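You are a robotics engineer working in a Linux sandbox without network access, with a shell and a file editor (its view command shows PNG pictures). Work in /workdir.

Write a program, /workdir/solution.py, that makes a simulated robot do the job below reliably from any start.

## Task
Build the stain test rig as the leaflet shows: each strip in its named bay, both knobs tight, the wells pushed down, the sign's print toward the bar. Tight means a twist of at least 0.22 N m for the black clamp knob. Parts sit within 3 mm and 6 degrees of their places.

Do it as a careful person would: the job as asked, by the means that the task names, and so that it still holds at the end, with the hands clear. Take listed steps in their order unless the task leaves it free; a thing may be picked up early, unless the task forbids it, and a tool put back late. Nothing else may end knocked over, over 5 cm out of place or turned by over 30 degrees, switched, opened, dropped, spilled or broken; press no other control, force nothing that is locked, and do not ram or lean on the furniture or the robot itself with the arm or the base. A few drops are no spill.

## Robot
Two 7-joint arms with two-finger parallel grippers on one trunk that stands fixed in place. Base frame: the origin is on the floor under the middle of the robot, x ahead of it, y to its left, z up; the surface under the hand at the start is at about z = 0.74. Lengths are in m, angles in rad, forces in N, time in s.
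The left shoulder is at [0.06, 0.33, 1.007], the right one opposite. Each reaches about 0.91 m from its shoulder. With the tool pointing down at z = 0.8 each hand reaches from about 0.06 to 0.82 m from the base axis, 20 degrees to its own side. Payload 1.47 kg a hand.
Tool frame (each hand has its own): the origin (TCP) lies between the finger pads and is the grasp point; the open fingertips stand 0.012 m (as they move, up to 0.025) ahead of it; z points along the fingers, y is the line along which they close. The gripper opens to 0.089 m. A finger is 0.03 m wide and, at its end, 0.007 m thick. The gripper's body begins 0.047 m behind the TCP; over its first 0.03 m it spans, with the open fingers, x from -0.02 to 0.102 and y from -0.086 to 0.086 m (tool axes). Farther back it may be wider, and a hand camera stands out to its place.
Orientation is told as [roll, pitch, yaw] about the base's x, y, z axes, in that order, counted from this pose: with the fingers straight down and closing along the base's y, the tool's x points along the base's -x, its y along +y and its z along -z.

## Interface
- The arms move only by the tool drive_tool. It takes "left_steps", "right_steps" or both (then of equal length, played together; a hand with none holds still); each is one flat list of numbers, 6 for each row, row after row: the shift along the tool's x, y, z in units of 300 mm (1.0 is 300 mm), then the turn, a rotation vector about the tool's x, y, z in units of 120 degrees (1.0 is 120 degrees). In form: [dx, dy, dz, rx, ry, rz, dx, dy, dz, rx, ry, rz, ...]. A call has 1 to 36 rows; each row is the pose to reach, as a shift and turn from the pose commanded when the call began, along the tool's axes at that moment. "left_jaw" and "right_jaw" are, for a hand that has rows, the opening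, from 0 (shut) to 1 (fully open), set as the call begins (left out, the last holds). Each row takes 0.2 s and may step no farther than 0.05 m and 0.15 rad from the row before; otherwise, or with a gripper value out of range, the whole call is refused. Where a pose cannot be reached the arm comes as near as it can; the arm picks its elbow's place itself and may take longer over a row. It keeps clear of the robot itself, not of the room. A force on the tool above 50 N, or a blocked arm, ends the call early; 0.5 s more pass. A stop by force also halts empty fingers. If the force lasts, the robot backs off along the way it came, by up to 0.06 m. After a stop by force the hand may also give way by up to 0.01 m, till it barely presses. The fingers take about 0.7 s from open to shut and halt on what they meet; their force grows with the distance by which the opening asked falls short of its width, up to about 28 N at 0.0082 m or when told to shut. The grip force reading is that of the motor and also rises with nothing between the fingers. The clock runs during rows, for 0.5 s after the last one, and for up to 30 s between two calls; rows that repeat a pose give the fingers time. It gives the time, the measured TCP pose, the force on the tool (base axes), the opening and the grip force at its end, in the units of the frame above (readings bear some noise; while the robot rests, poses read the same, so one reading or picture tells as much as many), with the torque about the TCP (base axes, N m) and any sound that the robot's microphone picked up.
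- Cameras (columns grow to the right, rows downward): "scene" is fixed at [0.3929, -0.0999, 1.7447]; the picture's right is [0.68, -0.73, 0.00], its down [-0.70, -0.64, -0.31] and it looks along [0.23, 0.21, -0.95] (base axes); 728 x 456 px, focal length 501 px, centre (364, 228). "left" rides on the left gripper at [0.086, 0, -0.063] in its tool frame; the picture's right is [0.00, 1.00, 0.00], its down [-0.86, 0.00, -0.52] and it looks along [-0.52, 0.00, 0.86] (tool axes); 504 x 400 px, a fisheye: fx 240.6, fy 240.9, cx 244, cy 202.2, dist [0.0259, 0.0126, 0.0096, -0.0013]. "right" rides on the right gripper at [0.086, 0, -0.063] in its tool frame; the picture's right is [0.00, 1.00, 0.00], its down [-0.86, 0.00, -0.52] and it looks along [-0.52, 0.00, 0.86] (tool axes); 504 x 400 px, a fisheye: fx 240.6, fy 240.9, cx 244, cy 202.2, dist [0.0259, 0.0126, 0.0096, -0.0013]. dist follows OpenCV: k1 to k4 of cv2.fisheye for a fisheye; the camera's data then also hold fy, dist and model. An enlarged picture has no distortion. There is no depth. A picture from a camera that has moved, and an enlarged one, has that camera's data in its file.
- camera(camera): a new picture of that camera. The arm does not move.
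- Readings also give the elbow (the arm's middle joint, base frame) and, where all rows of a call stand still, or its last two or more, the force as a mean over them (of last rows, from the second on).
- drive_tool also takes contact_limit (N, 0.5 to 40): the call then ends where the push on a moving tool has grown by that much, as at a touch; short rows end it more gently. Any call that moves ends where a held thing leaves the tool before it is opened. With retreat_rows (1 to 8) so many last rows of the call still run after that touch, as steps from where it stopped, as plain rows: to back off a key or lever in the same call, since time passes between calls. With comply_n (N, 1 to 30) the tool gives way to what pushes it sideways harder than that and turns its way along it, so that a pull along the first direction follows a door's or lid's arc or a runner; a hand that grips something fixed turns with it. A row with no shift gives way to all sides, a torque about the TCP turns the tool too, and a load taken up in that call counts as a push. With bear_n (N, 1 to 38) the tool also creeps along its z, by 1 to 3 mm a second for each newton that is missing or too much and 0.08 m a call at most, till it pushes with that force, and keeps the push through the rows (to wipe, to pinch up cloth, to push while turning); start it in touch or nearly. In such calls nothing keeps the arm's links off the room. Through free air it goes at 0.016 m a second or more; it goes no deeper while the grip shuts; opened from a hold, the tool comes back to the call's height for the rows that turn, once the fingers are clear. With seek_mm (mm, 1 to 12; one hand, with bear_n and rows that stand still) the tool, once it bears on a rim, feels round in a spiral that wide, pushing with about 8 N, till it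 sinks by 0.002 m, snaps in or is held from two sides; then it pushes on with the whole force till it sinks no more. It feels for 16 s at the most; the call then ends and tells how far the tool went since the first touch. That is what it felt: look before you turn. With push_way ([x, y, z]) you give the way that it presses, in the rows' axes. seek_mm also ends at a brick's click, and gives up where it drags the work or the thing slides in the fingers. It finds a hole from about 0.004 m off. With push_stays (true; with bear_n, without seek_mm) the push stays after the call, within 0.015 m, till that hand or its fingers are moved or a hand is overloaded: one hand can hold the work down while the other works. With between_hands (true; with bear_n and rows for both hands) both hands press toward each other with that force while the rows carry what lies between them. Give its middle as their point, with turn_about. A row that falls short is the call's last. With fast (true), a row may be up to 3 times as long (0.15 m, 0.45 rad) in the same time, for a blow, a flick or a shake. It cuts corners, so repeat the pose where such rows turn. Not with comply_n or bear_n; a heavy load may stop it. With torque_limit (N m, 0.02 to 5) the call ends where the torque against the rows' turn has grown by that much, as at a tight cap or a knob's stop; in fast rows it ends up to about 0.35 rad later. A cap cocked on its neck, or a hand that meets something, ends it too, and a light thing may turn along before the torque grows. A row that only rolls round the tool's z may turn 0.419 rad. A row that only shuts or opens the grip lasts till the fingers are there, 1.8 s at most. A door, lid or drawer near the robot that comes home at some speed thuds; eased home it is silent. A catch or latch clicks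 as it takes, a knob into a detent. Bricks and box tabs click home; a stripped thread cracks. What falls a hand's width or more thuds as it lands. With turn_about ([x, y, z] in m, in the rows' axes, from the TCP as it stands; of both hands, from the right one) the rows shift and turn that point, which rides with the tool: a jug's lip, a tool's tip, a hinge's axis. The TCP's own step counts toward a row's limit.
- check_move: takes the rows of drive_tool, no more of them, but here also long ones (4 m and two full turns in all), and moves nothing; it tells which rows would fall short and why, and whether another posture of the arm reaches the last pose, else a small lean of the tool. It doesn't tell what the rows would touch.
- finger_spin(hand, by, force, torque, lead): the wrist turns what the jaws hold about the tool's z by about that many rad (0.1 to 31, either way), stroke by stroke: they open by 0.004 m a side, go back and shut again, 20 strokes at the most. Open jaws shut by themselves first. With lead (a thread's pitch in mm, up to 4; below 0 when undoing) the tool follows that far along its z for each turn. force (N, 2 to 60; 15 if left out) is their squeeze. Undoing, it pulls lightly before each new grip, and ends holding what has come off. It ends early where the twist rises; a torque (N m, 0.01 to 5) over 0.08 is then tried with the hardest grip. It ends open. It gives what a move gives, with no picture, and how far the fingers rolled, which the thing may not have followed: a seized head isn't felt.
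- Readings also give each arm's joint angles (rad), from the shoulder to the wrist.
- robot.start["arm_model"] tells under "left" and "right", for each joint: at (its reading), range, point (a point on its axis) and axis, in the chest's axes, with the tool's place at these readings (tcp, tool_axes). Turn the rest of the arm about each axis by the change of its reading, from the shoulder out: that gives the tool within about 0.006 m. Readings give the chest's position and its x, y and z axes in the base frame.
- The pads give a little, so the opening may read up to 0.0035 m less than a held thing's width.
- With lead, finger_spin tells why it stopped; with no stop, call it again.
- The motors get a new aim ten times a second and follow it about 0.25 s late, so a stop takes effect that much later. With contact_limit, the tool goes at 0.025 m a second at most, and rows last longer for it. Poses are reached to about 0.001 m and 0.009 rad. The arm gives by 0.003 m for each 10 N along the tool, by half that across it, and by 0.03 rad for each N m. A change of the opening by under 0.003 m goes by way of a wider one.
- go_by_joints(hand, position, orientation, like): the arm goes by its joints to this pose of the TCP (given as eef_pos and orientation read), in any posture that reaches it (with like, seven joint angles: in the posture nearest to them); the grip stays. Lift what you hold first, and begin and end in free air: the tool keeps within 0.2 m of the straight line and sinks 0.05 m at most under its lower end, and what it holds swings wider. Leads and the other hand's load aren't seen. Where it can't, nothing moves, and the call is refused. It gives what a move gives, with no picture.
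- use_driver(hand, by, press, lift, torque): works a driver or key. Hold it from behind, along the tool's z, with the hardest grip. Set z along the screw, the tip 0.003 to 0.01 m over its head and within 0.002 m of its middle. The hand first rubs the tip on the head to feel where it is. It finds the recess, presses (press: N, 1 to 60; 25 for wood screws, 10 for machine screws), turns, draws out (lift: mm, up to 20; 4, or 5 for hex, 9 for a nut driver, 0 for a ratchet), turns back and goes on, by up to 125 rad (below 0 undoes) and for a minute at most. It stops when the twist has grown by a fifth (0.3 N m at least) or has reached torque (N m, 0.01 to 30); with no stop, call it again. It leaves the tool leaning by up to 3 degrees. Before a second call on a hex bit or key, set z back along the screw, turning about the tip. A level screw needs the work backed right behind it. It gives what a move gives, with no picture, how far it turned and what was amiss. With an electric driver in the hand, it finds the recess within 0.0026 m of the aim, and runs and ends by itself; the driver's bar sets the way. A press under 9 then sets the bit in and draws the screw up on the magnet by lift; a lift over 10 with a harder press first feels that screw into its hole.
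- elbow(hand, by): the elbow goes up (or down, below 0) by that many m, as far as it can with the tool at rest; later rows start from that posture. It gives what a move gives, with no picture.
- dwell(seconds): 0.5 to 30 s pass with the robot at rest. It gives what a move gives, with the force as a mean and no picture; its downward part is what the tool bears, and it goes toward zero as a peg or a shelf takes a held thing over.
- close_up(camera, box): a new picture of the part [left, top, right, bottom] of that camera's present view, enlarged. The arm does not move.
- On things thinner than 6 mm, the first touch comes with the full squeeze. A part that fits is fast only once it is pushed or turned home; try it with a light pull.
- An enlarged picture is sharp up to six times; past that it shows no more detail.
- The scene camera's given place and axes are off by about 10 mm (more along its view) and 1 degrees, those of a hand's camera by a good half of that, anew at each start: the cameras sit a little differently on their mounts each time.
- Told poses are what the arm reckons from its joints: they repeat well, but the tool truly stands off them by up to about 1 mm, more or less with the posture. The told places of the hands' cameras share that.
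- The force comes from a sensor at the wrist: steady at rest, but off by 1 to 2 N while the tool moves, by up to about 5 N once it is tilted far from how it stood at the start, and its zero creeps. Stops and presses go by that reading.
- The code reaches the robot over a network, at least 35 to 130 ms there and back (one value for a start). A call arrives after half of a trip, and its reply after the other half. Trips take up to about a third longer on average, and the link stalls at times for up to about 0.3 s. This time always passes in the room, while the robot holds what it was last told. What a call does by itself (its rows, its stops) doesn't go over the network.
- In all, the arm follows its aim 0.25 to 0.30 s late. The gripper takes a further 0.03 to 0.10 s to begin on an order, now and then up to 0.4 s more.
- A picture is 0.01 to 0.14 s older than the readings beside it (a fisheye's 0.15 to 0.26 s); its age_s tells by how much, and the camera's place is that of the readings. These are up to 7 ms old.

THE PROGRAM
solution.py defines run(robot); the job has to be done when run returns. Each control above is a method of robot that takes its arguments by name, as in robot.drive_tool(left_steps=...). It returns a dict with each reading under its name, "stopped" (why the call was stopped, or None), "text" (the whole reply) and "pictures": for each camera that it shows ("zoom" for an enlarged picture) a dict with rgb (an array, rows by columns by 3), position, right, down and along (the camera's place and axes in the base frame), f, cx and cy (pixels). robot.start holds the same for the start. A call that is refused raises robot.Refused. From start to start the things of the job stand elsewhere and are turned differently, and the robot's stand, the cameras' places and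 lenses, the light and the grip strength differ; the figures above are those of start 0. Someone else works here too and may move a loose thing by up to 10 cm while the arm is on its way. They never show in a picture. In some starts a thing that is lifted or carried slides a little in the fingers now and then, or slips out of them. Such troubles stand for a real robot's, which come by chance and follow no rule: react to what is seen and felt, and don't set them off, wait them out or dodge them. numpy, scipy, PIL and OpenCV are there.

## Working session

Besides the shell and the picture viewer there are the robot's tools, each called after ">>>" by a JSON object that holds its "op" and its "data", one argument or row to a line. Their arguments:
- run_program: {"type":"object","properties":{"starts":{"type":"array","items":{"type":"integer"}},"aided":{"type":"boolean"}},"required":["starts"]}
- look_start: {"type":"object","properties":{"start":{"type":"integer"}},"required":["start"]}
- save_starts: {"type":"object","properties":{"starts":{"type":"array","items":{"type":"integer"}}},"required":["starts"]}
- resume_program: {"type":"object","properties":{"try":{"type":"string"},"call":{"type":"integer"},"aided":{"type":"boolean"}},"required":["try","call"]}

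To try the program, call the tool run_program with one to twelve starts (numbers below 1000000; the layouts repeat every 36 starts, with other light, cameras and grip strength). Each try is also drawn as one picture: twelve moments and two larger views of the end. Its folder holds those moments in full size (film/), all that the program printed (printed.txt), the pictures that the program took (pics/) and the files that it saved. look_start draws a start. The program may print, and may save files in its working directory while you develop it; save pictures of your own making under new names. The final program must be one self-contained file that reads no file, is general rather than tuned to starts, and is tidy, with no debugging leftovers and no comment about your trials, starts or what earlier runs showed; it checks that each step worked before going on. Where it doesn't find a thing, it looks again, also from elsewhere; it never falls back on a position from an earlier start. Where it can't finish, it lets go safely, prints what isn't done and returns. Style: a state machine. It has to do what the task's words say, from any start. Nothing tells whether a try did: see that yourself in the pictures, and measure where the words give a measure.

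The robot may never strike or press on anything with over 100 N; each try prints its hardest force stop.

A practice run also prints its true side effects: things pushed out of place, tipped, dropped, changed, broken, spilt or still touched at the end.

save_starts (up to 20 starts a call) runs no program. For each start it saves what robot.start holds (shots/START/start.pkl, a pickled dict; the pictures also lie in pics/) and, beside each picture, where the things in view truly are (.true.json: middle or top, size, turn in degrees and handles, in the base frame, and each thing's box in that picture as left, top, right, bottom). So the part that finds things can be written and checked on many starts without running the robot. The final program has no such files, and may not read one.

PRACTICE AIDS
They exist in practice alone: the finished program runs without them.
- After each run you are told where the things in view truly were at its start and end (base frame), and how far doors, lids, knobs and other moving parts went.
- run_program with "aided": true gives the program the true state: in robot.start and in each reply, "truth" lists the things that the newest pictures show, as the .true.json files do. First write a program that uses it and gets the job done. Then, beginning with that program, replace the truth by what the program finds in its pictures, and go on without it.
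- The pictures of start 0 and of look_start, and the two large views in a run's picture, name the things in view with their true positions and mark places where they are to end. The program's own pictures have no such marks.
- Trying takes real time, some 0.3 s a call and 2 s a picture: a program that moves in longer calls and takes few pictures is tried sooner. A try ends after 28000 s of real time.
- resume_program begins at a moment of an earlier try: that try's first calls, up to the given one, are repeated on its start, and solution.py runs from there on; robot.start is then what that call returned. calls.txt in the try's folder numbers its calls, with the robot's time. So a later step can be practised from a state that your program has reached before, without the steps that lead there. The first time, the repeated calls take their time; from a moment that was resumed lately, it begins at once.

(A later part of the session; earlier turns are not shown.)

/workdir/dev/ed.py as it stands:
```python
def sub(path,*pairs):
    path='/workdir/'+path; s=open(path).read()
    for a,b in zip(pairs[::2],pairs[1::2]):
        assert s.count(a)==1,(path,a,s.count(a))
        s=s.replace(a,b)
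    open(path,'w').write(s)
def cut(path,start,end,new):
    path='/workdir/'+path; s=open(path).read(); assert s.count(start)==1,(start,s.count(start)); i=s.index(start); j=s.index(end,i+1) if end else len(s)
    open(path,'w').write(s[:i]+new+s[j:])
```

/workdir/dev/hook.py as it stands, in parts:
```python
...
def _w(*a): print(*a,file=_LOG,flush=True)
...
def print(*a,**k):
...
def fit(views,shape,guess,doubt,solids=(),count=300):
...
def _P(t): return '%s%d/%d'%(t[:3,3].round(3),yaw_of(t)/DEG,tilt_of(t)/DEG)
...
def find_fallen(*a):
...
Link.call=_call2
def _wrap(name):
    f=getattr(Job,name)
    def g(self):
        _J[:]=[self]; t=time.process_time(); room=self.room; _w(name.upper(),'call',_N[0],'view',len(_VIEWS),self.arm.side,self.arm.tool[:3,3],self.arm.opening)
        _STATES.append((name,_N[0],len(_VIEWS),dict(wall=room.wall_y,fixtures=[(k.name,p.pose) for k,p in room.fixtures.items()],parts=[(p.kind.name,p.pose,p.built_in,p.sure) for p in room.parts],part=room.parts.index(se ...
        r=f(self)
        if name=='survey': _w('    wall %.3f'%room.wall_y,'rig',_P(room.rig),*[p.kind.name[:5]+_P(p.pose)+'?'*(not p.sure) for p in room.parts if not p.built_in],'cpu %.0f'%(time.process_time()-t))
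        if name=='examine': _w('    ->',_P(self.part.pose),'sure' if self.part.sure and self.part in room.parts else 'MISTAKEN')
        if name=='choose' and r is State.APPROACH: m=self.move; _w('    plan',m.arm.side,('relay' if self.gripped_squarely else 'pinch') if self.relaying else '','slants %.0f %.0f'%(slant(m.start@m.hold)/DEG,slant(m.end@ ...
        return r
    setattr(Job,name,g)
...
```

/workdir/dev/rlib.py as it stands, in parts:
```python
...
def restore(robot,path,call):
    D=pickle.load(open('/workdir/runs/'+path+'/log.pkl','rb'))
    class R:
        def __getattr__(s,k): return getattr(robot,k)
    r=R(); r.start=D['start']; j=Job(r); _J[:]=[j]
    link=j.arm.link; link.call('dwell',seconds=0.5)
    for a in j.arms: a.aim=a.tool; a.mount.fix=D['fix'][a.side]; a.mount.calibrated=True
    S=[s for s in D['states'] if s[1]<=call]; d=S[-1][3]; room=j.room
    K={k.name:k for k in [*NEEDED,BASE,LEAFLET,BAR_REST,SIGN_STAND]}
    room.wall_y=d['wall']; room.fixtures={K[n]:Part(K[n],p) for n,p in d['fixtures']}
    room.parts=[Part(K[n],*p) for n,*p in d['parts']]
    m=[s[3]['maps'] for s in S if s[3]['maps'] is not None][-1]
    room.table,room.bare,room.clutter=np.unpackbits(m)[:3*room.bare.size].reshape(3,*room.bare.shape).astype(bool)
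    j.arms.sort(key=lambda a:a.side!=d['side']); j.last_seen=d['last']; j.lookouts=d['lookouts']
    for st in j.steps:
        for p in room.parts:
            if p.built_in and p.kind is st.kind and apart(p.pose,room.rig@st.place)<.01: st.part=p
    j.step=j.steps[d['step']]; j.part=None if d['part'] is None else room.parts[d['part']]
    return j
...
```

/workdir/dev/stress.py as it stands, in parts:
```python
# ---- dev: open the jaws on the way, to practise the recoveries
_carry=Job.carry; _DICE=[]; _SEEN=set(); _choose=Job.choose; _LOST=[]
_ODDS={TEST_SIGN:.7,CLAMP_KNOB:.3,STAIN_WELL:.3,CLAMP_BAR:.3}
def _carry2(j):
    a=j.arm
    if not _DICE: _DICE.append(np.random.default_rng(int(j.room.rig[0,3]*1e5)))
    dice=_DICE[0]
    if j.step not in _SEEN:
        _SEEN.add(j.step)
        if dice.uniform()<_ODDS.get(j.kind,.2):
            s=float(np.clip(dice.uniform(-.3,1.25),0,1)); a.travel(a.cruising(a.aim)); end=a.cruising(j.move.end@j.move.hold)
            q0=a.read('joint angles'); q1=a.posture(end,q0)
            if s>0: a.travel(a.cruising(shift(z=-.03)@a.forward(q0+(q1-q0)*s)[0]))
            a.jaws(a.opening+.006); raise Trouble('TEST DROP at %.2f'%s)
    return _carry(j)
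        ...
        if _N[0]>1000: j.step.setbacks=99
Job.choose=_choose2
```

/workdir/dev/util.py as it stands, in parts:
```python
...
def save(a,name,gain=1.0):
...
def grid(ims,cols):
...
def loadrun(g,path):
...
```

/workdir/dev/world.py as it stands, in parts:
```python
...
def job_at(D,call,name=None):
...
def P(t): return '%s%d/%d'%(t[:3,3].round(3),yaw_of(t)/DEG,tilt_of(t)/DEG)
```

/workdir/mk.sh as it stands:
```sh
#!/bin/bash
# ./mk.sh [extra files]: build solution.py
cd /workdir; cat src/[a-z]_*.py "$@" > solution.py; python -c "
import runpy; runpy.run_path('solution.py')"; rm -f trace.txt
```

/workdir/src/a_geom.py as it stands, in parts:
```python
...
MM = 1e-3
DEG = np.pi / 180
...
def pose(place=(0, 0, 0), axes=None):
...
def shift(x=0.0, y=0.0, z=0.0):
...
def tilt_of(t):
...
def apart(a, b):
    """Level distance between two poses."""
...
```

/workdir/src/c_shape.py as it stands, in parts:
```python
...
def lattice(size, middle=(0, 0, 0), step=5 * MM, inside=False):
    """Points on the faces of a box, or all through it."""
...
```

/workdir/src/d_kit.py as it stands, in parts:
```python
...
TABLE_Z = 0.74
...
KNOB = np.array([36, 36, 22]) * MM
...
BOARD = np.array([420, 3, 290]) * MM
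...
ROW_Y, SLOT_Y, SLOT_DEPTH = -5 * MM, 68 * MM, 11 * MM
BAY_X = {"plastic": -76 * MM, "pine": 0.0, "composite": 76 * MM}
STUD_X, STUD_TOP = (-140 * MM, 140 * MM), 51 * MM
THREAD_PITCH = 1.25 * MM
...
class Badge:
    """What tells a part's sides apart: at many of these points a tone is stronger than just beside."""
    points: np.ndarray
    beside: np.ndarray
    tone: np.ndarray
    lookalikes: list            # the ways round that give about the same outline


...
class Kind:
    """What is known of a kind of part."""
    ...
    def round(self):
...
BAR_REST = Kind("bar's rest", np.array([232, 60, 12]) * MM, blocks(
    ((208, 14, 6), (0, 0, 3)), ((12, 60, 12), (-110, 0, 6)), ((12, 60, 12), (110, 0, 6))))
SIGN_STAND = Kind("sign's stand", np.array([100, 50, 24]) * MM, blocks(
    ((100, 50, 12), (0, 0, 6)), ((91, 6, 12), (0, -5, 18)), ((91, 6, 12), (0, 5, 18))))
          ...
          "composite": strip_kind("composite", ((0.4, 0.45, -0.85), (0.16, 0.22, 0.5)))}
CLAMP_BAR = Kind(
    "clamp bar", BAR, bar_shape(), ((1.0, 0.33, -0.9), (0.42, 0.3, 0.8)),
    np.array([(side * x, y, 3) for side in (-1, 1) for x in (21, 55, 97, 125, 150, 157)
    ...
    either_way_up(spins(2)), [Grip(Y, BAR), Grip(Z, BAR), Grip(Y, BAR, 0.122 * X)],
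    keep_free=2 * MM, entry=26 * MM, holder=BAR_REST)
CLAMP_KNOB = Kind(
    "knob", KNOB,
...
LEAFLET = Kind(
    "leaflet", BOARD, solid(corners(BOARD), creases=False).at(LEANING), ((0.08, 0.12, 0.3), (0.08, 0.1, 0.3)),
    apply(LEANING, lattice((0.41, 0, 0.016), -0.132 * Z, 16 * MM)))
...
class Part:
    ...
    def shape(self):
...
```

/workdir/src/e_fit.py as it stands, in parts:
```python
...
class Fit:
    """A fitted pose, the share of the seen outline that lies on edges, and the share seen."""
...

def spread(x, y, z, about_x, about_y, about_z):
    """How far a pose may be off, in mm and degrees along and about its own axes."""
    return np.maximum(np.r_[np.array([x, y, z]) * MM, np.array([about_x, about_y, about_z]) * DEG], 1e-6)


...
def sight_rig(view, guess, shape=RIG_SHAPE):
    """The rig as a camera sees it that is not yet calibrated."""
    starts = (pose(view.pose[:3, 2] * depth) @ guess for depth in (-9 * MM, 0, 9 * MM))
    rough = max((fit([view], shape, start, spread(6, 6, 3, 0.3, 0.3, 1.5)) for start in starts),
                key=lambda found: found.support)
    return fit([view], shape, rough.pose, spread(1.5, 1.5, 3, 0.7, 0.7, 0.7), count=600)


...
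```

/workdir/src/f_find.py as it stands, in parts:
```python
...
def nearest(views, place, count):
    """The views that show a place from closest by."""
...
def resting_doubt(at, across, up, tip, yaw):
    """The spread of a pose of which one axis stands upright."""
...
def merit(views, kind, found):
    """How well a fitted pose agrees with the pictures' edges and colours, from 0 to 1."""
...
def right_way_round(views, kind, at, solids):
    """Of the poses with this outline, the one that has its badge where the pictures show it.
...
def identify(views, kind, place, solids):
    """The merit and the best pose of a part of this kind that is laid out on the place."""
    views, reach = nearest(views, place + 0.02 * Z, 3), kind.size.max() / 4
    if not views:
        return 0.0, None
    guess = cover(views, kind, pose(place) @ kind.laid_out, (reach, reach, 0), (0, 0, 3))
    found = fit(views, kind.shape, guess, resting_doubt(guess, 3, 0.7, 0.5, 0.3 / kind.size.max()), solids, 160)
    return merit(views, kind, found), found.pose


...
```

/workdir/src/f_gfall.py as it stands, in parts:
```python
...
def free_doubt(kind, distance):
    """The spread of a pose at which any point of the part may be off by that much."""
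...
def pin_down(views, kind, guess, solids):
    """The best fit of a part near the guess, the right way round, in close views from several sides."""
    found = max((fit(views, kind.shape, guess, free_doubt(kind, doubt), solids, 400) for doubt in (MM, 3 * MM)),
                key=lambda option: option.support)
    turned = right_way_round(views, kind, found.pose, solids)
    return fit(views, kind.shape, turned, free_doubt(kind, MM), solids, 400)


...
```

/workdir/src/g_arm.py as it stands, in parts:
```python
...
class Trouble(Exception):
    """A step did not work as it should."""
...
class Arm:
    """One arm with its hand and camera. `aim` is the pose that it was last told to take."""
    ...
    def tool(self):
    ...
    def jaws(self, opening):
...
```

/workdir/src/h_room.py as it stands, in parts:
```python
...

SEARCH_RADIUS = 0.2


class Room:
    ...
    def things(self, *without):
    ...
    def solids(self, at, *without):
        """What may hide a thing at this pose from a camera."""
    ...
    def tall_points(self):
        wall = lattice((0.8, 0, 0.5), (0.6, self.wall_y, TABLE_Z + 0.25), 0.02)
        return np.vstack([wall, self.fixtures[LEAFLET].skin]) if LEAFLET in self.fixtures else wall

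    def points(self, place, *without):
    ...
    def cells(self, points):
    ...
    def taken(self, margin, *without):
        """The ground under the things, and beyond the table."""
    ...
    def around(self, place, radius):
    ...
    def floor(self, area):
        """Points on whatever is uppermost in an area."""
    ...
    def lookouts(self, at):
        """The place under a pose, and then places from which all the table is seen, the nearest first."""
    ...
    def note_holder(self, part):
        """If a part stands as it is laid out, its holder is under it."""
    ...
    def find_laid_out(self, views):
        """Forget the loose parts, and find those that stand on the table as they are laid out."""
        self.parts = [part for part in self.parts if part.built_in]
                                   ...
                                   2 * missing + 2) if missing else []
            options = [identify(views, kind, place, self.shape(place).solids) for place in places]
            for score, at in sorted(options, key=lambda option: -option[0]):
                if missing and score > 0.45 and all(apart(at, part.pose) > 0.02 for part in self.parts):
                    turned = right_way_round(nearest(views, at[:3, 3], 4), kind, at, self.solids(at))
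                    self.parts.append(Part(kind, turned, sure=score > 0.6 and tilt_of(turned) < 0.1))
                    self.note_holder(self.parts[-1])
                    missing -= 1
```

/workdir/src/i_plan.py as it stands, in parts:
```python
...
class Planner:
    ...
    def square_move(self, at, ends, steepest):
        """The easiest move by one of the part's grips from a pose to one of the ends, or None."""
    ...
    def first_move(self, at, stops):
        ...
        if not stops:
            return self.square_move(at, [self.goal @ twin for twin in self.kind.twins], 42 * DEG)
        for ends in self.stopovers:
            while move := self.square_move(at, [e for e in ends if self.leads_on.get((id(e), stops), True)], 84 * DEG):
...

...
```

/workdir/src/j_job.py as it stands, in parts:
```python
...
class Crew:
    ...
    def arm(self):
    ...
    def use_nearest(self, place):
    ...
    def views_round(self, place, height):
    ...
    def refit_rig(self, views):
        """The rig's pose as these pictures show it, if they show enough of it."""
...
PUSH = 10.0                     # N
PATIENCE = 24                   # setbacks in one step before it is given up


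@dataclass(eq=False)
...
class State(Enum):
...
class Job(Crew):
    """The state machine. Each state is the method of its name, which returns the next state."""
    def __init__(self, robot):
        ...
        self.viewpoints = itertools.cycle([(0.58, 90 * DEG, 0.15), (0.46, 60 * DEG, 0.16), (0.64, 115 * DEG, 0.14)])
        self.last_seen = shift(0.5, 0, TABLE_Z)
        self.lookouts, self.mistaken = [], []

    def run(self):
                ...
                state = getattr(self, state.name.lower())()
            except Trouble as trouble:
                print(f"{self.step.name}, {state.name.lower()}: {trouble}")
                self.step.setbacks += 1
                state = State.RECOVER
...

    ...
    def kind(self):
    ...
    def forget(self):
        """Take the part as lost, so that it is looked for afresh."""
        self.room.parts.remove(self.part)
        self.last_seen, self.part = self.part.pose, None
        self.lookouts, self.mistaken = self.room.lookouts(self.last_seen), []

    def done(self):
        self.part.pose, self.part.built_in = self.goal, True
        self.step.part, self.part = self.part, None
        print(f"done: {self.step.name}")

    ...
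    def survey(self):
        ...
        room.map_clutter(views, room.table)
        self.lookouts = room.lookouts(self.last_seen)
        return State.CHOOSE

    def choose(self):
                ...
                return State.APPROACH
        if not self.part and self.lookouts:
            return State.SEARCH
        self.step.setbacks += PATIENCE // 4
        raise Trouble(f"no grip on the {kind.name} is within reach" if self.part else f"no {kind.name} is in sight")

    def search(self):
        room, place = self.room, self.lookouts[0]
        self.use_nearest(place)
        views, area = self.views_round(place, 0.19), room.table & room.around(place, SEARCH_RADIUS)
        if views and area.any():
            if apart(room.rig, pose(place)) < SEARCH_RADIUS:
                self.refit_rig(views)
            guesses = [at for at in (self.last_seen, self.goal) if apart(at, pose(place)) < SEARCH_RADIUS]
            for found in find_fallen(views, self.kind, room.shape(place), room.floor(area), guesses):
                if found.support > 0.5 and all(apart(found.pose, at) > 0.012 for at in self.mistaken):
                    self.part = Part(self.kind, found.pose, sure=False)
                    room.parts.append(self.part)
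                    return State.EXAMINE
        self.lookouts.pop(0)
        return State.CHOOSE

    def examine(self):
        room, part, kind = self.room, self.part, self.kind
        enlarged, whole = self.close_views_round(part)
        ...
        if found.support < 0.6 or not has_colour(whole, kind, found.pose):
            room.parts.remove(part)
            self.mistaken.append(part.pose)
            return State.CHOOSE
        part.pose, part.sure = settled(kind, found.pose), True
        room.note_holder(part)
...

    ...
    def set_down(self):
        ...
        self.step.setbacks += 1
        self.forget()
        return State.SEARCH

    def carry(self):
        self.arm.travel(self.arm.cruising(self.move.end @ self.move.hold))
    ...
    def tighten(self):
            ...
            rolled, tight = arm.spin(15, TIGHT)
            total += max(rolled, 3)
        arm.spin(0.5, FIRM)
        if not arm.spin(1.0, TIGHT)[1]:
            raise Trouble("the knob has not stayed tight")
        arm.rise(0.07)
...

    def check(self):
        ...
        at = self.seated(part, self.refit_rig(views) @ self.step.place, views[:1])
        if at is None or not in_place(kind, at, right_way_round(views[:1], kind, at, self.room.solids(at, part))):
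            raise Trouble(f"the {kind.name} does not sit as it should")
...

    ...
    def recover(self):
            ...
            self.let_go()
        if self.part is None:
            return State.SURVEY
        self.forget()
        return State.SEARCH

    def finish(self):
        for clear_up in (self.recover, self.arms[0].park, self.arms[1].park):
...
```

```bash
cd /workdir && for s in 11 13; do n=$(grep -n "turns too hard" runs/022_start$s/trace.txt | head -1 | cut -d: -f1); sed -n "$((n-32)),$((n+8))p" runs/022_start$s/trace.txt | grep -v refit_rig | cut -c1-220; echo; done
```

```text
SET_DOWN call 466 view 151 right [ 0.6302 -0.3047  0.8092] 0.0348
    fit measure_hold knob v [151] sup 0.72 seen 0.86 [ 0.1 -0.4  0.1] [-0.5 -0.1 -0. ]
    fit measure_hold knob v [151] sup 0.72 seen 0.86 [ 0.1 -0.4  0.1] [-0.5 -0.1 -0. ]
    fit measure_hold knob v [151] sup 0.72 seen 0.86 [ 0.1 -0.4  0.1] [-0.5 -0.1 -0. ]
    call 473 drive_tool t 871.5 stopped in row 12 (right hand): the force on the tool changed by as mu   [0.5314, -0.2628, 0.772] [0.5, 0.2, -0.3] 0.0348
SEARCH call 475 view 152 right [ 0.5309 -0.2631  0.8419] 0.0429
    fallen 0.82[ 0.51  -0.262  0.756]-90/90 0.82[ 0.51  -0.262  0.756]-90/90 0.82[ 0.51  -0.263  0.756]89/90
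EXAMINE call 486 view 155 right [ 0.5098 -0.2628  0.9301] 0.0888
    fit pin_down knob v [155, 157, 159] sup 0.92 seen 0.89 [0.2 0.8 0.1] [-0.6  0.1  0.6]
    fit pin_down knob v [155, 157, 159] sup 0.92 seen 0.89 [0.2 0.8 0.1] [-0.6  0.1  0.6]
    fit pin_down knob v [155, 157, 159] sup 0.92 seen 0.89 [0. 0. 0.] [-0. -0.  0.]
    -> [ 0.51  -0.262  0.757]-90/89 sure
CHOOSE call 498 view 161 right [ 0.5099 -0.2623  0.8454] 0.0888
    plan left  slants 50 40 open 51 cost 3.10 [ 0.51  -0.262  0.757]-90/89 [0.66  0.022 0.801]-28/0 cpu 0.3
APPROACH call 498 view 161 right [ 0.5099 -0.2623  0.8454] 0.0888
    fit approach knob v [161] sup 0.92 seen 0.72 [ 0.4  0.4 -0.4] [ 0.1  0.3 -0. ]
GRASP call 505 view 162 left [ 0.4862 -0.2616  0.8461] 0.0505
CARRY call 509 view 162 left [ 0.487  -0.2621  0.8078] 0.0348
    fit measure_hold knob v [162] sup 0.73 seen 0.57 [ 0.2 -0.8  0.4] [ 0.1  0.1 -0. ]
    fit measure_hold knob v [162] sup 0.83 seen 0.59 [ 0.3 -9.5 -2.1] [2.1 0.1 0. ]
    fit measure_hold knob v [162] sup 0.88 seen 0.59 [ 0.3 -9.7 -2.1] [2.1 0.1 0. ]
SEAT call 515 view 164 left [0.6663 0.0346 0.8677] 0.0348
    fit measure_hold knob v [164] sup 0.80 seen 0.59 [-0.2 -0.7 -0.1] [ 0.2  0.  -0. ]
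    fit measure_hold knob v [164] sup 0.80 seen 0.56 [-0.1  4.2  1.2] [-1.5 -0.1  0. ]
    fit measure_hold knob v [164] sup 0.84 seen 0.59 [-0.2 -0.4 -0.1] [ 0.  0. -0.]
    call 521 drive_tool t 942.0 stopped in row 7 (left hand): the force on the tool changed by as much   [0.6706, 0.0436, 0.8395] [-0.8, -0.9, 0.0] 0.0348
    call 522 drive_tool t 947.2 stopped in row 2 (left hand): it sank and bears again, or is held from   [0.6731, 0.0474, 0.8306] [-0.6, -0.8, 0.0] 0.0348
TIGHTEN call 524 view 166 left [0.6729 0.0473 0.9004] 0.0429
    call 530 finger_spin t 1016.4 it turns too hard, or the strokes slip, at about 0.10 N m  12.025 [0.6594, 0.0231, 0.8267] [-0.2, -0.4, -0.5] 0.0143
>> knob 2 tight, tighten: it turns too hard, or the strokes slip, at about 0.10 N m
RECOVER call 530 view 166 left [0.6594 0.0231 0.8267] 0.0143
SEARCH call 530 view 166 left [0.6594 0.0231 0.8267] 0.0143
    fallen 0.82[0.692 0.095 0.759]44/136 0.82[0.692 0.095 0.759]88/136 0.81[0.692 0.095 0.759]31/136
EXAMINE call 541 view 169 left [0.6609 0.0247 0.93  ] 0.0888
    fit pin_down knob v [169, 171, 173] sup 0.65 seen 0.96 [-0.9 -0.2 -0.5] [0.9 0.5 2.5]
    fit pin_down knob v [169, 171, 173] sup 0.69 seen 0.95 [-1.1 -0.  -0.7] [1.9 1.5 2.7]

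    fit pin_down knob v [99, 101, 103] sup 0.89 seen 0.90 [ 0.8 -1.  -0. ] [ 0.  -0.1 -9.3]
    fit pin_down knob v [99, 101, 103] sup 0.88 seen 0.89 [ 0.8 -0.9 -0. ] [ 0.  -0.  -8.6]
    fit pin_down knob v [99, 101, 103] sup 0.89 seen 0.89 [-0.1 -0.1  0. ] [ 0.  -0.1 -2.9]
    -> [ 0.507 -0.269  0.757]60/90 sure
CHOOSE call 390 view 105 right [ 0.506  -0.27    0.8456] 0.0885
    plan right  slants 50 40 open 51 cost 2.94 [ 0.507 -0.269  0.757]60/90 [ 0.596 -0.127  0.801]58/0 cpu 0.1
APPROACH call 390 view 105 right [ 0.506  -0.27    0.8456] 0.0885
    fit approach knob v [105] sup 0.83 seen 0.72 [-0.5  0.1  0.1] [0.1 0.2 0. ]
GRASP call 395 view 106 right [ 0.4865 -0.2574  0.8461] 0.0505
CARRY call 399 view 106 right [ 0.4858 -0.2582  0.8069] 0.0348
    fit measure_hold knob v [106] sup 0.78 seen 0.54 [-0.   0.6 -1.4] [-2.1 -0.1 -0. ]
    fit measure_hold knob v [106] sup 0.88 seen 0.56 [-0.7  4.5 -1.8] [-1.  -0.2  0. ]
    fit measure_hold knob v [106] sup 0.89 seen 0.56 [-0.7  4.4 -1.8] [-1.  -0.2  0. ]
SEAT call 405 view 108 right [ 0.608  -0.1353  0.8673] 0.0348
    fit measure_hold knob v [108] sup 0.78 seen 0.62 [-0.3  0.1  0.1] [ 0.1 -0.1 -0. ]
    fit measure_hold knob v [108] sup 0.77 seen 0.62 [-0.3  0.1  0.1] [ 0.1 -0.1 -0. ]
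    fit measure_hold knob v [108] sup 0.77 seen 0.62 [-0.3  0.1  0.1] [ 0.1 -0.1 -0. ]
    call 411 drive_tool t 836.6 stopped in row 6 (right hand): the force on the tool changed by as muc   [0.6116, -0.1359, 0.841] [0.2, -0.5, 1.0] 0.0348
SEAT call 413 view 110 right [ 0.6141 -0.1375  0.8498] 0.0348
    fit measure_hold knob v [110] sup 0.78 seen 0.61 [ 0.3  0.5 -0.2] [ 0.2 -0.  -0. ]
    fit measure_hold knob v [110] sup 0.74 seen 0.63 [ 0.2  0.6 -0.3] [ 0.2 -0.  -0. ]
    fit measure_hold knob v [110] sup 0.74 seen 0.63 [ 0.2  0.6 -0.3] [ 0.2 -0.  -0. ]
    call 419 drive_tool t 860.7 stopped in row 4 (right hand): the force on the tool changed by as muc   [0.6141, -0.1375, 0.8409] [0.4, -0.5, 0.7] 0.0348
    call 420 drive_tool t 867.3 stopped in row 2 (right hand): it sank and bears again, or is held fro   [0.6167, -0.1427, 0.8321] [-0.3, -0.5, 1.5] 0.0348
TIGHTEN call 422 view 112 right [ 0.6092 -0.1434  0.9022] 0.0432
    call 428 finger_spin t 929.2 None  14.992 [0.5927, -0.1277, 0.8262] [0.1, -0.3, 0.2] 0.0145
    call 430 finger_spin t 968.3 it turns too hard, or the strokes slip, at about 0.11 N m  2.304 [0.5935, -0.1264, 0.8249] [-0.1, -0.3, 0.1] 0.014
>> knob 2 tight, tighten: it turns too hard, or the strokes slip, at about 0.11 N m
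RECOVER call 430 view 112 right [ 0.5935 -0.1264  0.8249] 0.014
SEARCH call 430 view 112 right [ 0.5935 -0.1264  0.8249] 0.014
    fallen 0.84[ 0.668 -0.212  0.75 ]37/0 0.83[ 0.668 -0.212  0.75 ]-65/0 0.83[ 0.668 -0.212  0.75 ]68/0
EXAMINE call 441 view 115 right [ 0.5989 -0.1329  0.9299] 0.0887
    fit pin_down knob v [115, 117, 119] sup 0.89 seen 0.65 [-0.3  0.4  0.6] [ 0.3 -0.2  0.8]
    fit pin_down knob v [115, 117, 119] sup 0.90 seen 0.65 [-0.3  0.4  0.6] [ 0.3 -0.2  0.8]
```

```bash
cd /workdir && python - <<'E'
import sys; sys.path.insert(0,'dev')
from util import *
ims=[np.asarray(Image.open(f'shots/{s}/pics/000_scene.png').convert('RGB')) for s in (21,17,22,3)]
save(grid(ims,2),'sc4',1.3)
E
cat > dev/t1.py <<'E'
from world import *
ims=[]
for s in (21,17,22,12):
    D=pickle.load(open(f'/workdir/runs/022_start{s}/log.pkl','rb')); j=job_at(D,60,'choose'); room=j.room
    im=np.dstack([room.clutter*255,room.bare*120+room.table*60,room.taken(0)*255]).astype('uint8')
    for p in room.lookouts(shift(.5,0,.74)): cv2.circle(im,tuple(int(v) for v in room.cells(p[None])[0][::-1]),4,(255,255,255),-1)
    ims.append(im[::-1,::-1])
save(grid(ims,2),'maps')
E
python dev/t1.py
```

```text
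(no output)
```

View /workdir/view/sc4.png

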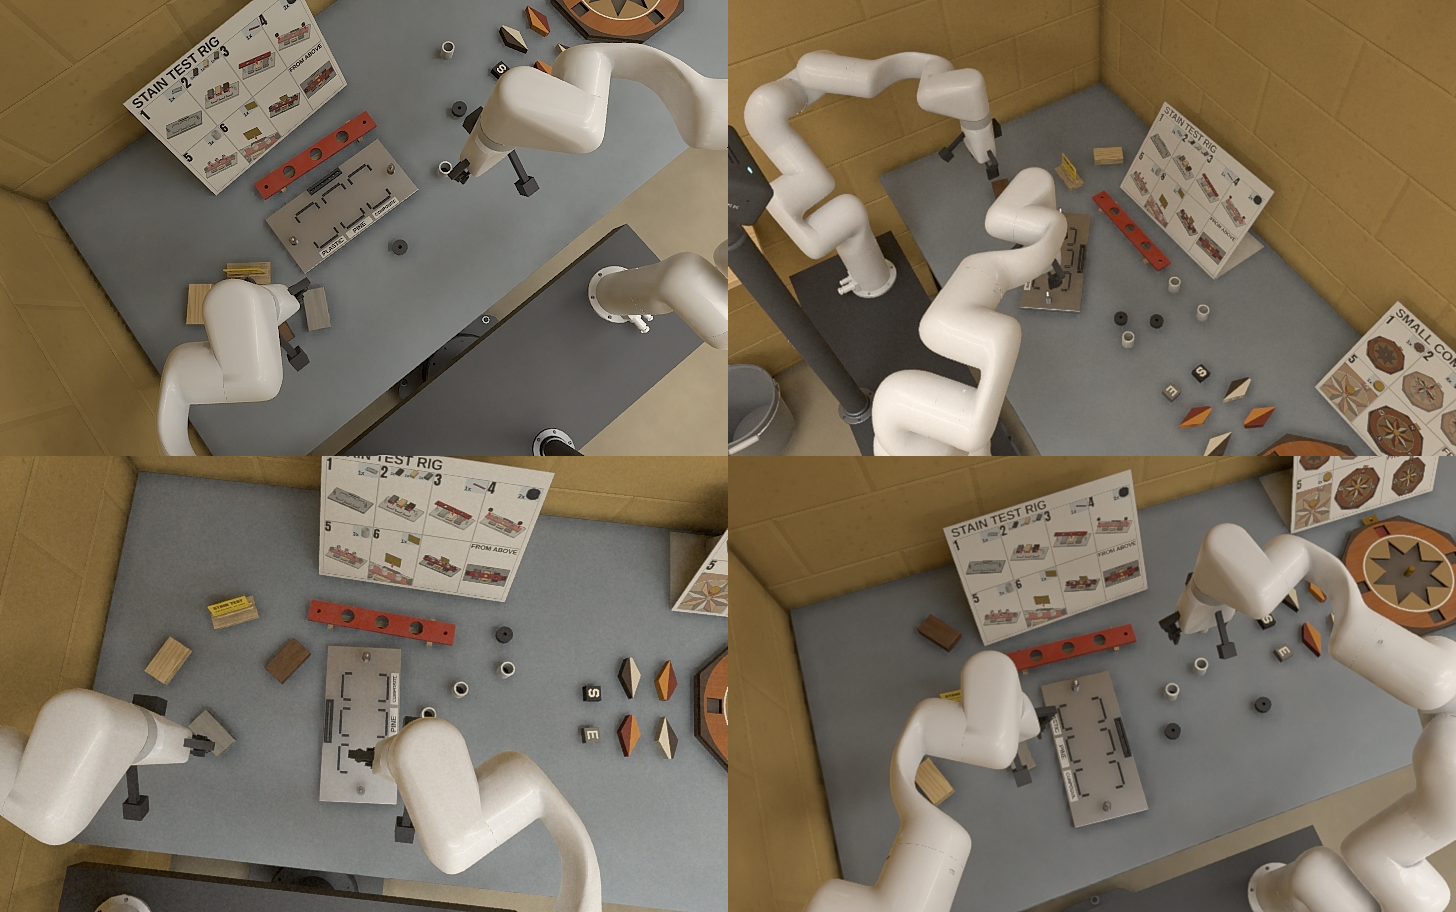

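View /workdir/view/maps.png

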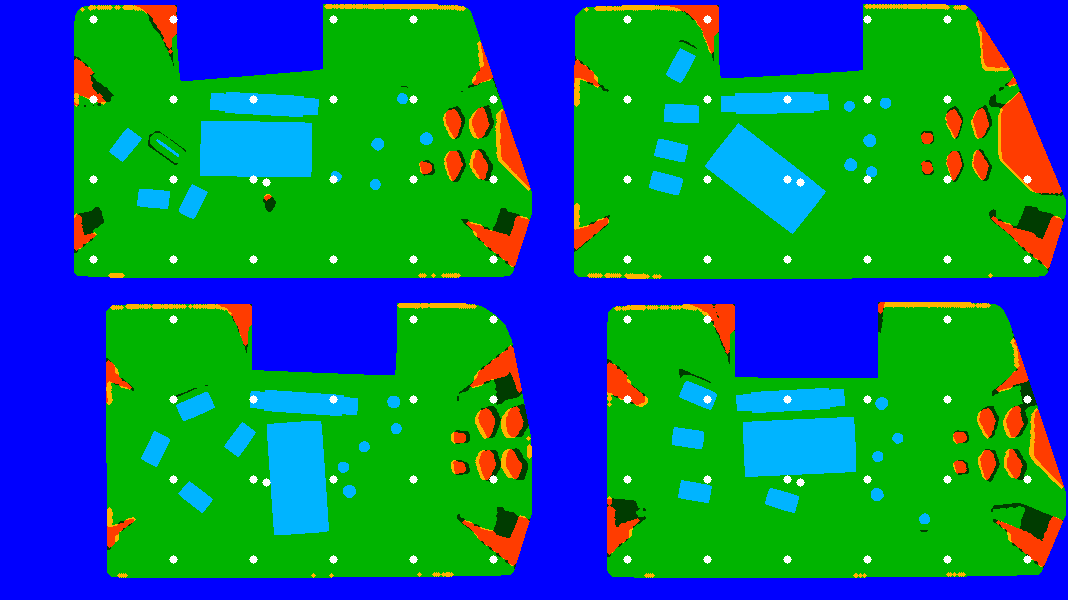

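```bash
cd /workdir && python - <<'E'
import sys; sys.path.insert(0,'dev')
from ed import *
# bar badge
sub('src/d_kit.py','''    keep_free=2 * MM, entry=26 * MM, holder=BAR_REST)
''','''    keep_free=2 * MM, entry=26 * MM, holder=BAR_REST,
    badge=Badge(BAR_ENDS, BAR_ENDS * (1.13, 1, 0), X, [shift(bays * BAY_PITCH) for bays in (0, -1, 1, -2, 2)]))
''','''CLAMP_BAR = Kind(
''','''BAR_ENDS = np.array(list(itertools.product((-155, 155), range(-18, 19, 4), (-5, 5)))) * MM
CLAMP_BAR = Kind(
''','''BAY_X = {"plastic": -76 * MM, "pine": 0.0, "composite": 76 * MM}
''','''BAY_PITCH = 76 * MM
BAY_X = {"plastic": -BAY_PITCH, "pine": 0.0, "composite": BAY_PITCH}
''','''    """What tells a part's sides apart: at many''','''    """What tells a part's sides or ends: at many''','''# the ways round that give about the same outline''','''# the changes of pose that leave its outline much the same''')
sub('src/f_find.py','''    found = fit(views, kind.shape, guess, resting_doubt(guess, 3, 0.7, 0.5, 0.3 / kind.size.max()), solids, 160)
    return merit(views, kind, found), found.pose
''','''    doubts = (resting_doubt(guess, across, 0.7, 0.5, 0.3 / kind.size.max()) for across in (3, 7))
    fits = (fit(views, kind.shape, guess, doubt, solids, 160) for doubt in doubts)
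    return best_of(Fit(found.pose, merit(views, kind, found)) for found in fits)
''','''        return 0.0, None
''','''        return Fit(pose(place))
''','''"""The merit and the best pose of a part of this kind that is laid out on the place."""''','''"""The best pose of a part of this kind that is laid out on the place, with its merit for support."""''')
sub('src/e_fit.py','''def spread(x, y, z''','''def best_of(fits):
    return max(fits, key=lambda found: found.support)


def spread(x, y, z''','''    rough = max((fit([view], shape, start, spread(6, 6, 3, 0.3, 0.3, 1.5)) for start in starts),
                key=lambda found: found.support)
''','''    rough = best_of(fit([view], shape, start, spread(6, 6, 3, 0.3, 0.3, 1.5)) for start in starts)
''')
sub('src/f_gfall.py','''    found = max((fit(views, kind.shape, guess, free_doubt(kind, doubt), solids, 400) for doubt in (MM, 3 * MM)),
                key=lambda option: option.support)
''','''    found = best_of(fit(views, kind.shape, guess, free_doubt(kind, doubt), solids, 400) for doubt in (MM, 3 * MM))
''')
cut('src/h_room.py','''            options = [identify(views''',None,'''            options = [identify(views, kind, place, self.shape(place).solids) for place in places]
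            for found in sorted(options, key=lambda option: -option.support):
                at = found.pose
                if missing and found.support > 0.45 and all(apart(at, part.pose) > 0.02 for part in self.parts):
                    part = Part(kind, at, sure=found.support > 0.6)
                    self.note_holder(part)
                    part.pose = right_way_round(nearest(views, at[:3, 3], 4), kind, at, self.solids(at))
                    part.sure &= tilt_of(part.pose) < 0.1 and apart(part.pose, at) < MM
                    self.parts.append(part)
                    missing -= 1


class Hunt:
    """The search for a lost part: the places still to look from, and what has been glimpsed so far."""

    def __init__(self, room, kind, last_seen):
        self.room, self.kind, self.last_seen = room, kind, last_seen
        self.lookouts = room.lookouts(last_seen)
        self.leads, self.followed = [], []

    def scan(self, views, place, radius, guesses=()):
        area = self.room.table & self.room.around(place, radius)
        if views and area.any():
            near = [at for at in guesses if apart(at, pose(place)) < radius]
            self.leads += find_fallen(views, self.kind, self.room.shape(place), self.room.floor(area), near)

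    def promise(self, lead):
        """How well a lead fits, less for one far away, and nothing for one that was as good as followed."""
        if any(apart(lead.pose, old.pose) < 0.03 and lead.support < old.support + 0.04 for old in self.followed):
            return 0.0
        return lead.support - min(0.4 * apart(lead.pose, self.last_seen), 0.1)

    def next_lead(self):
        """The pose most worth a close look, or None. Weak leads wait until all the table has been seen."""
        best = max(self.leads, key=self.promise, default=None)
        if best is None or self.promise(best) < (0.56 if self.lookouts else 0.44):
            return None
        self.followed.append(best)
        return best.pose


''')
sub('src/h_room.py','''        wall = lattice((0.8, 0, 0.5), (0.6, self.wall_y, TABLE_Z + 0.25), 0.02)
        return np.vstack([wall, self.fixtures[LEAFLET].skin]) if LEAFLET in self.fixtures else wall
''','''        """Points on the wall, on the leaflet, and over all in the far right corner that is not bare table."""
        wall = lattice((0.8, 0, 0.5), (0.6, self.wall_y, TABLE_Z + 0.25), 0.02)
        unknown = self.ground[::8, ::8][~(self.table & self.bare)[::8, ::8]]
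        unknown = unknown[(unknown[:, 0] > FAR_CORNER[0]) & (unknown[:, 1] < FAR_CORNER[1])]
        columns = [unknown + height * Z for height in np.arange(0, BOARD[2], 0.04)]
        return np.vstack([wall, *columns] + [thing.skin for thing in self.things() if thing.kind is LEAFLET])
''','''SEARCH_RADIUS = 0.2
''','''SEARCH_RADIUS = 0.2
FAR_CORNER = (0.79, -0.55)      # beyond this the cameras cannot tell how tall things are
''')
sub('src/i_plan.py','''            return self.square_move(at, [self.goal @ twin for twin in self.kind.twins], 42 * DEG)
''','''            steepest = 26 if self.kind.round else 42      # from the side, a round part's middle is hard to tell
            return self.square_move(at, [self.goal @ twin for twin in self.kind.twins], steepest * DEG)
''')
J='src/j_job.py'
sub(J,'''        self.last_seen = shift(0.5, 0, TABLE_Z)
        self.lookouts, self.mistaken = [], []
''','''        self.hunt = None
''','''            except Trouble as trouble:
                print(f"{self.step.name}, {state.name.lower()}: {trouble}")
''','''            except FAULTS as trouble:
                print(f"{self.step.name}, {state.name.lower()}: {trouble}")
''','''        self.room.parts.remove(self.part)
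        self.last_seen, self.part = self.part.pose, None
        self.lookouts, self.mistaken = self.room.lookouts(self.last_seen), []
''','''        self.room.parts.remove(self.part)
        if self.part.sure or self.hunt is None:
            self.hunt = Hunt(self.room, self.kind, self.part.pose)
        self.part = None
''','''        self.step.part, self.part = self.part, None
''','''        self.step.part, self.part, self.hunt = self.part, None, None
''','''        self.lookouts = room.lookouts(self.last_seen)
''','''        self.hunt = None
''','''        if not self.part and self.lookouts:
            return State.SEARCH
        self.step.setbacks += PATIENCE // 4
        raise Trouble(f"no grip on the {kind.name} is within reach" if self.part else f"no {kind.name} is in sight")
''','''        if self.part is None:
            self.hunt = self.hunt or Hunt(self.room, kind, self.room.rig)
            return State.SEARCH
        self.step.setbacks += PATIENCE // 4
        raise Trouble(f"no grip on the {kind.name} is within reach")
''','''            room.parts.remove(part)
            self.mistaken.append(part.pose)
            return State.CHOOSE
''','''            self.forget()
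            self.hunt.scan(whole, part.pose[:3, 3], 0.04 + kind.size.max() / 3)
            return State.CHOOSE
''','''            total += max(rolled, 3)
''','''            total += max(rolled, 3)
            if arm.opening < 0.8 * KNOB[0]:
                raise Trouble("the knob is not on its stud")
''','''right_way_round(views[:1], kind, at, self.room.solids(at, part))''','''right_way_round(views, kind, at, self.room.solids(at, part))''',
'''            except Trouble as trouble:
                print(f"while''','''            except FAULTS as trouble:
                print(f"while''',
'''PATIENCE = 24                   # setbacks in one step before it is given up
''','''PATIENCE = 24                   # setbacks in one step before it is given up
FAULTS = (Trouble, ArithmeticError, LookupError, ValueError, cv2.error)     # a sum may fail on an odd picture
''')
cut(J,'''    def search(self):''','''    def examine(self):''','''    def search(self):
        hunt, lead = self.hunt, self.hunt.next_lead()
        if lead is not None:
            self.part = Part(self.kind, lead, sure=False)
            self.room.parts.append(self.part)
            return State.EXAMINE
        if not hunt.lookouts:
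            self.step.setbacks += PATIENCE // 2
            raise Trouble(f"no {self.kind.name} is in sight")
        place = hunt.lookouts.pop(0)
        self.use_nearest(place)
        views = self.views_round(place, 0.19)
        if views and apart(self.room.rig, pose(place)) < SEARCH_RADIUS:
            self.refit_rig(views)
        hunt.scan(views, place, SEARCH_RADIUS, (hunt.last_seen, self.goal))
        return State.SEARCH

''')
sub('dev/hook.py','last=self.last_seen,lookouts=list(self.lookouts),','last=self.hunt and self.hunt.last_seen,',
"        r=f(self)\n","""        pt=self.part
        try: r=f(self)
        except Trouble: raise
        except Exception: print('CRASH',traceback.format_exc()[-700:]); raise
""","_w('    ->',_P(self.part.pose),'sure' if self.part.sure and self.part in room.parts else 'MISTAKEN')","_w('    ->',_P(pt.pose),'sure' if pt.sure and pt in room.parts else 'MISTAKEN')",
"def _wrap(name):","""_drv=Arm.drive
def _drv2(self,poses,*a,**k):
    r=_drv(self,poses,*a,**k); e=(self.tool-self.aim)[:3,3]
    if np.linalg.norm(e)>1.6e-3: _w('    off aim',sys._getframe(1).f_code.co_name,_N[0],(e*1e3).round(1))
    return r
Arm.drive=_drv2
def _wrap(name):""")
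sub('dev/rlib.py',"; j.last_seen=d['last']; j.lookouts=d['lookouts']","")
sub('dev/stress.py',"a.jaws(a.opening+.006); raise","a.jaws(a.opening+.006); j.part.pose=a.tool@a.load.pose; a.load=None; raise",
'''_choose=Job.choose''','''_choose=Job.search''','''Job.choose=_choose2''','''Job.search=_choose2''')
E
./mk.sh dev/hook.py
cat > dev/s22.py <<'E'
from world import *
for p in sorted(glob.glob('/workdir/runs/0[12][572]_start*'))[int(sys.argv[1])::2]:
    if '012_' in p: continue
    D=loadrun(g,p); c=[s for s in D['states'] if s[0]=='choose'][0]; j=job_at(D,c[1],'choose'); room=j.room
    n=[i for i,(t,h,d,tool) in enumerate(D['log']) if t=='calibrate'][0]
    old=list(room.parts); room.fixtures.pop(BAR_REST,0); room.fixtures.pop(SIGN_STAND,0); room.find_laid_out(D['views'][:n])
    out=[]
    for q in room.parts:
        d=min([apart(q.pose,o.pose) for o in old if o.kind is q.kind],default=1)
        if d>.002 or not q.sure: out.append((q.kind.name,P(q.pose),round(d*1e3),bool(q.sure)))
    print(p[-11:],len(room.parts),len(room.fixtures),out,flush=True)
E
python dev/s22.py 0 & python dev/s22.py 1; wait
```

```text
/015_start1 10 4 []
/015_start0 10 4 []
017_start10 10 4 []
/015_start2 10 4 []
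/017_start4 10 4 []
017_start11 10 4 []
/017_start6 10 4 []
/017_start5 10 4 []
/017_start8 10 4 []
/017_start7 10 4 []
022_start11 10 4 []
/017_start9 10 4 []
022_start12 10 4 []
022_start13 10 4 []
022_start14 10 4 [('well', '[ 0.552 -0.418  0.757]48/0', 0, False)]
022_start15 10 4 []
022_start16 10 4 []
022_start17 10 4 []
022_start19 10 4 []
022_start18 10 4 []
022_start21 10 4 [('sign', '[0.605 0.298 0.782]54/179', 0, False), ('well', '[ 0.752 -0.407  0.759]-21/0', 0, False), ('knob', '[ 0.438 -0.011  0.751]2/0', 367, True)]
022_start20 10 4 []
022_start22 10 4 []
```

```bash
cd /workdir && python - <<'E'
import sys; sys.path.insert(0,'dev')
from ed import *
sub('src/j_job.py','''0.04 + kind.size.max() / 3)
            return State.CHOOSE
''','''0.04 + kind.size.max() / 3)
            return State.SEARCH
''')
E
./mk.sh dev/hook.py
```

```text
(no output)
```

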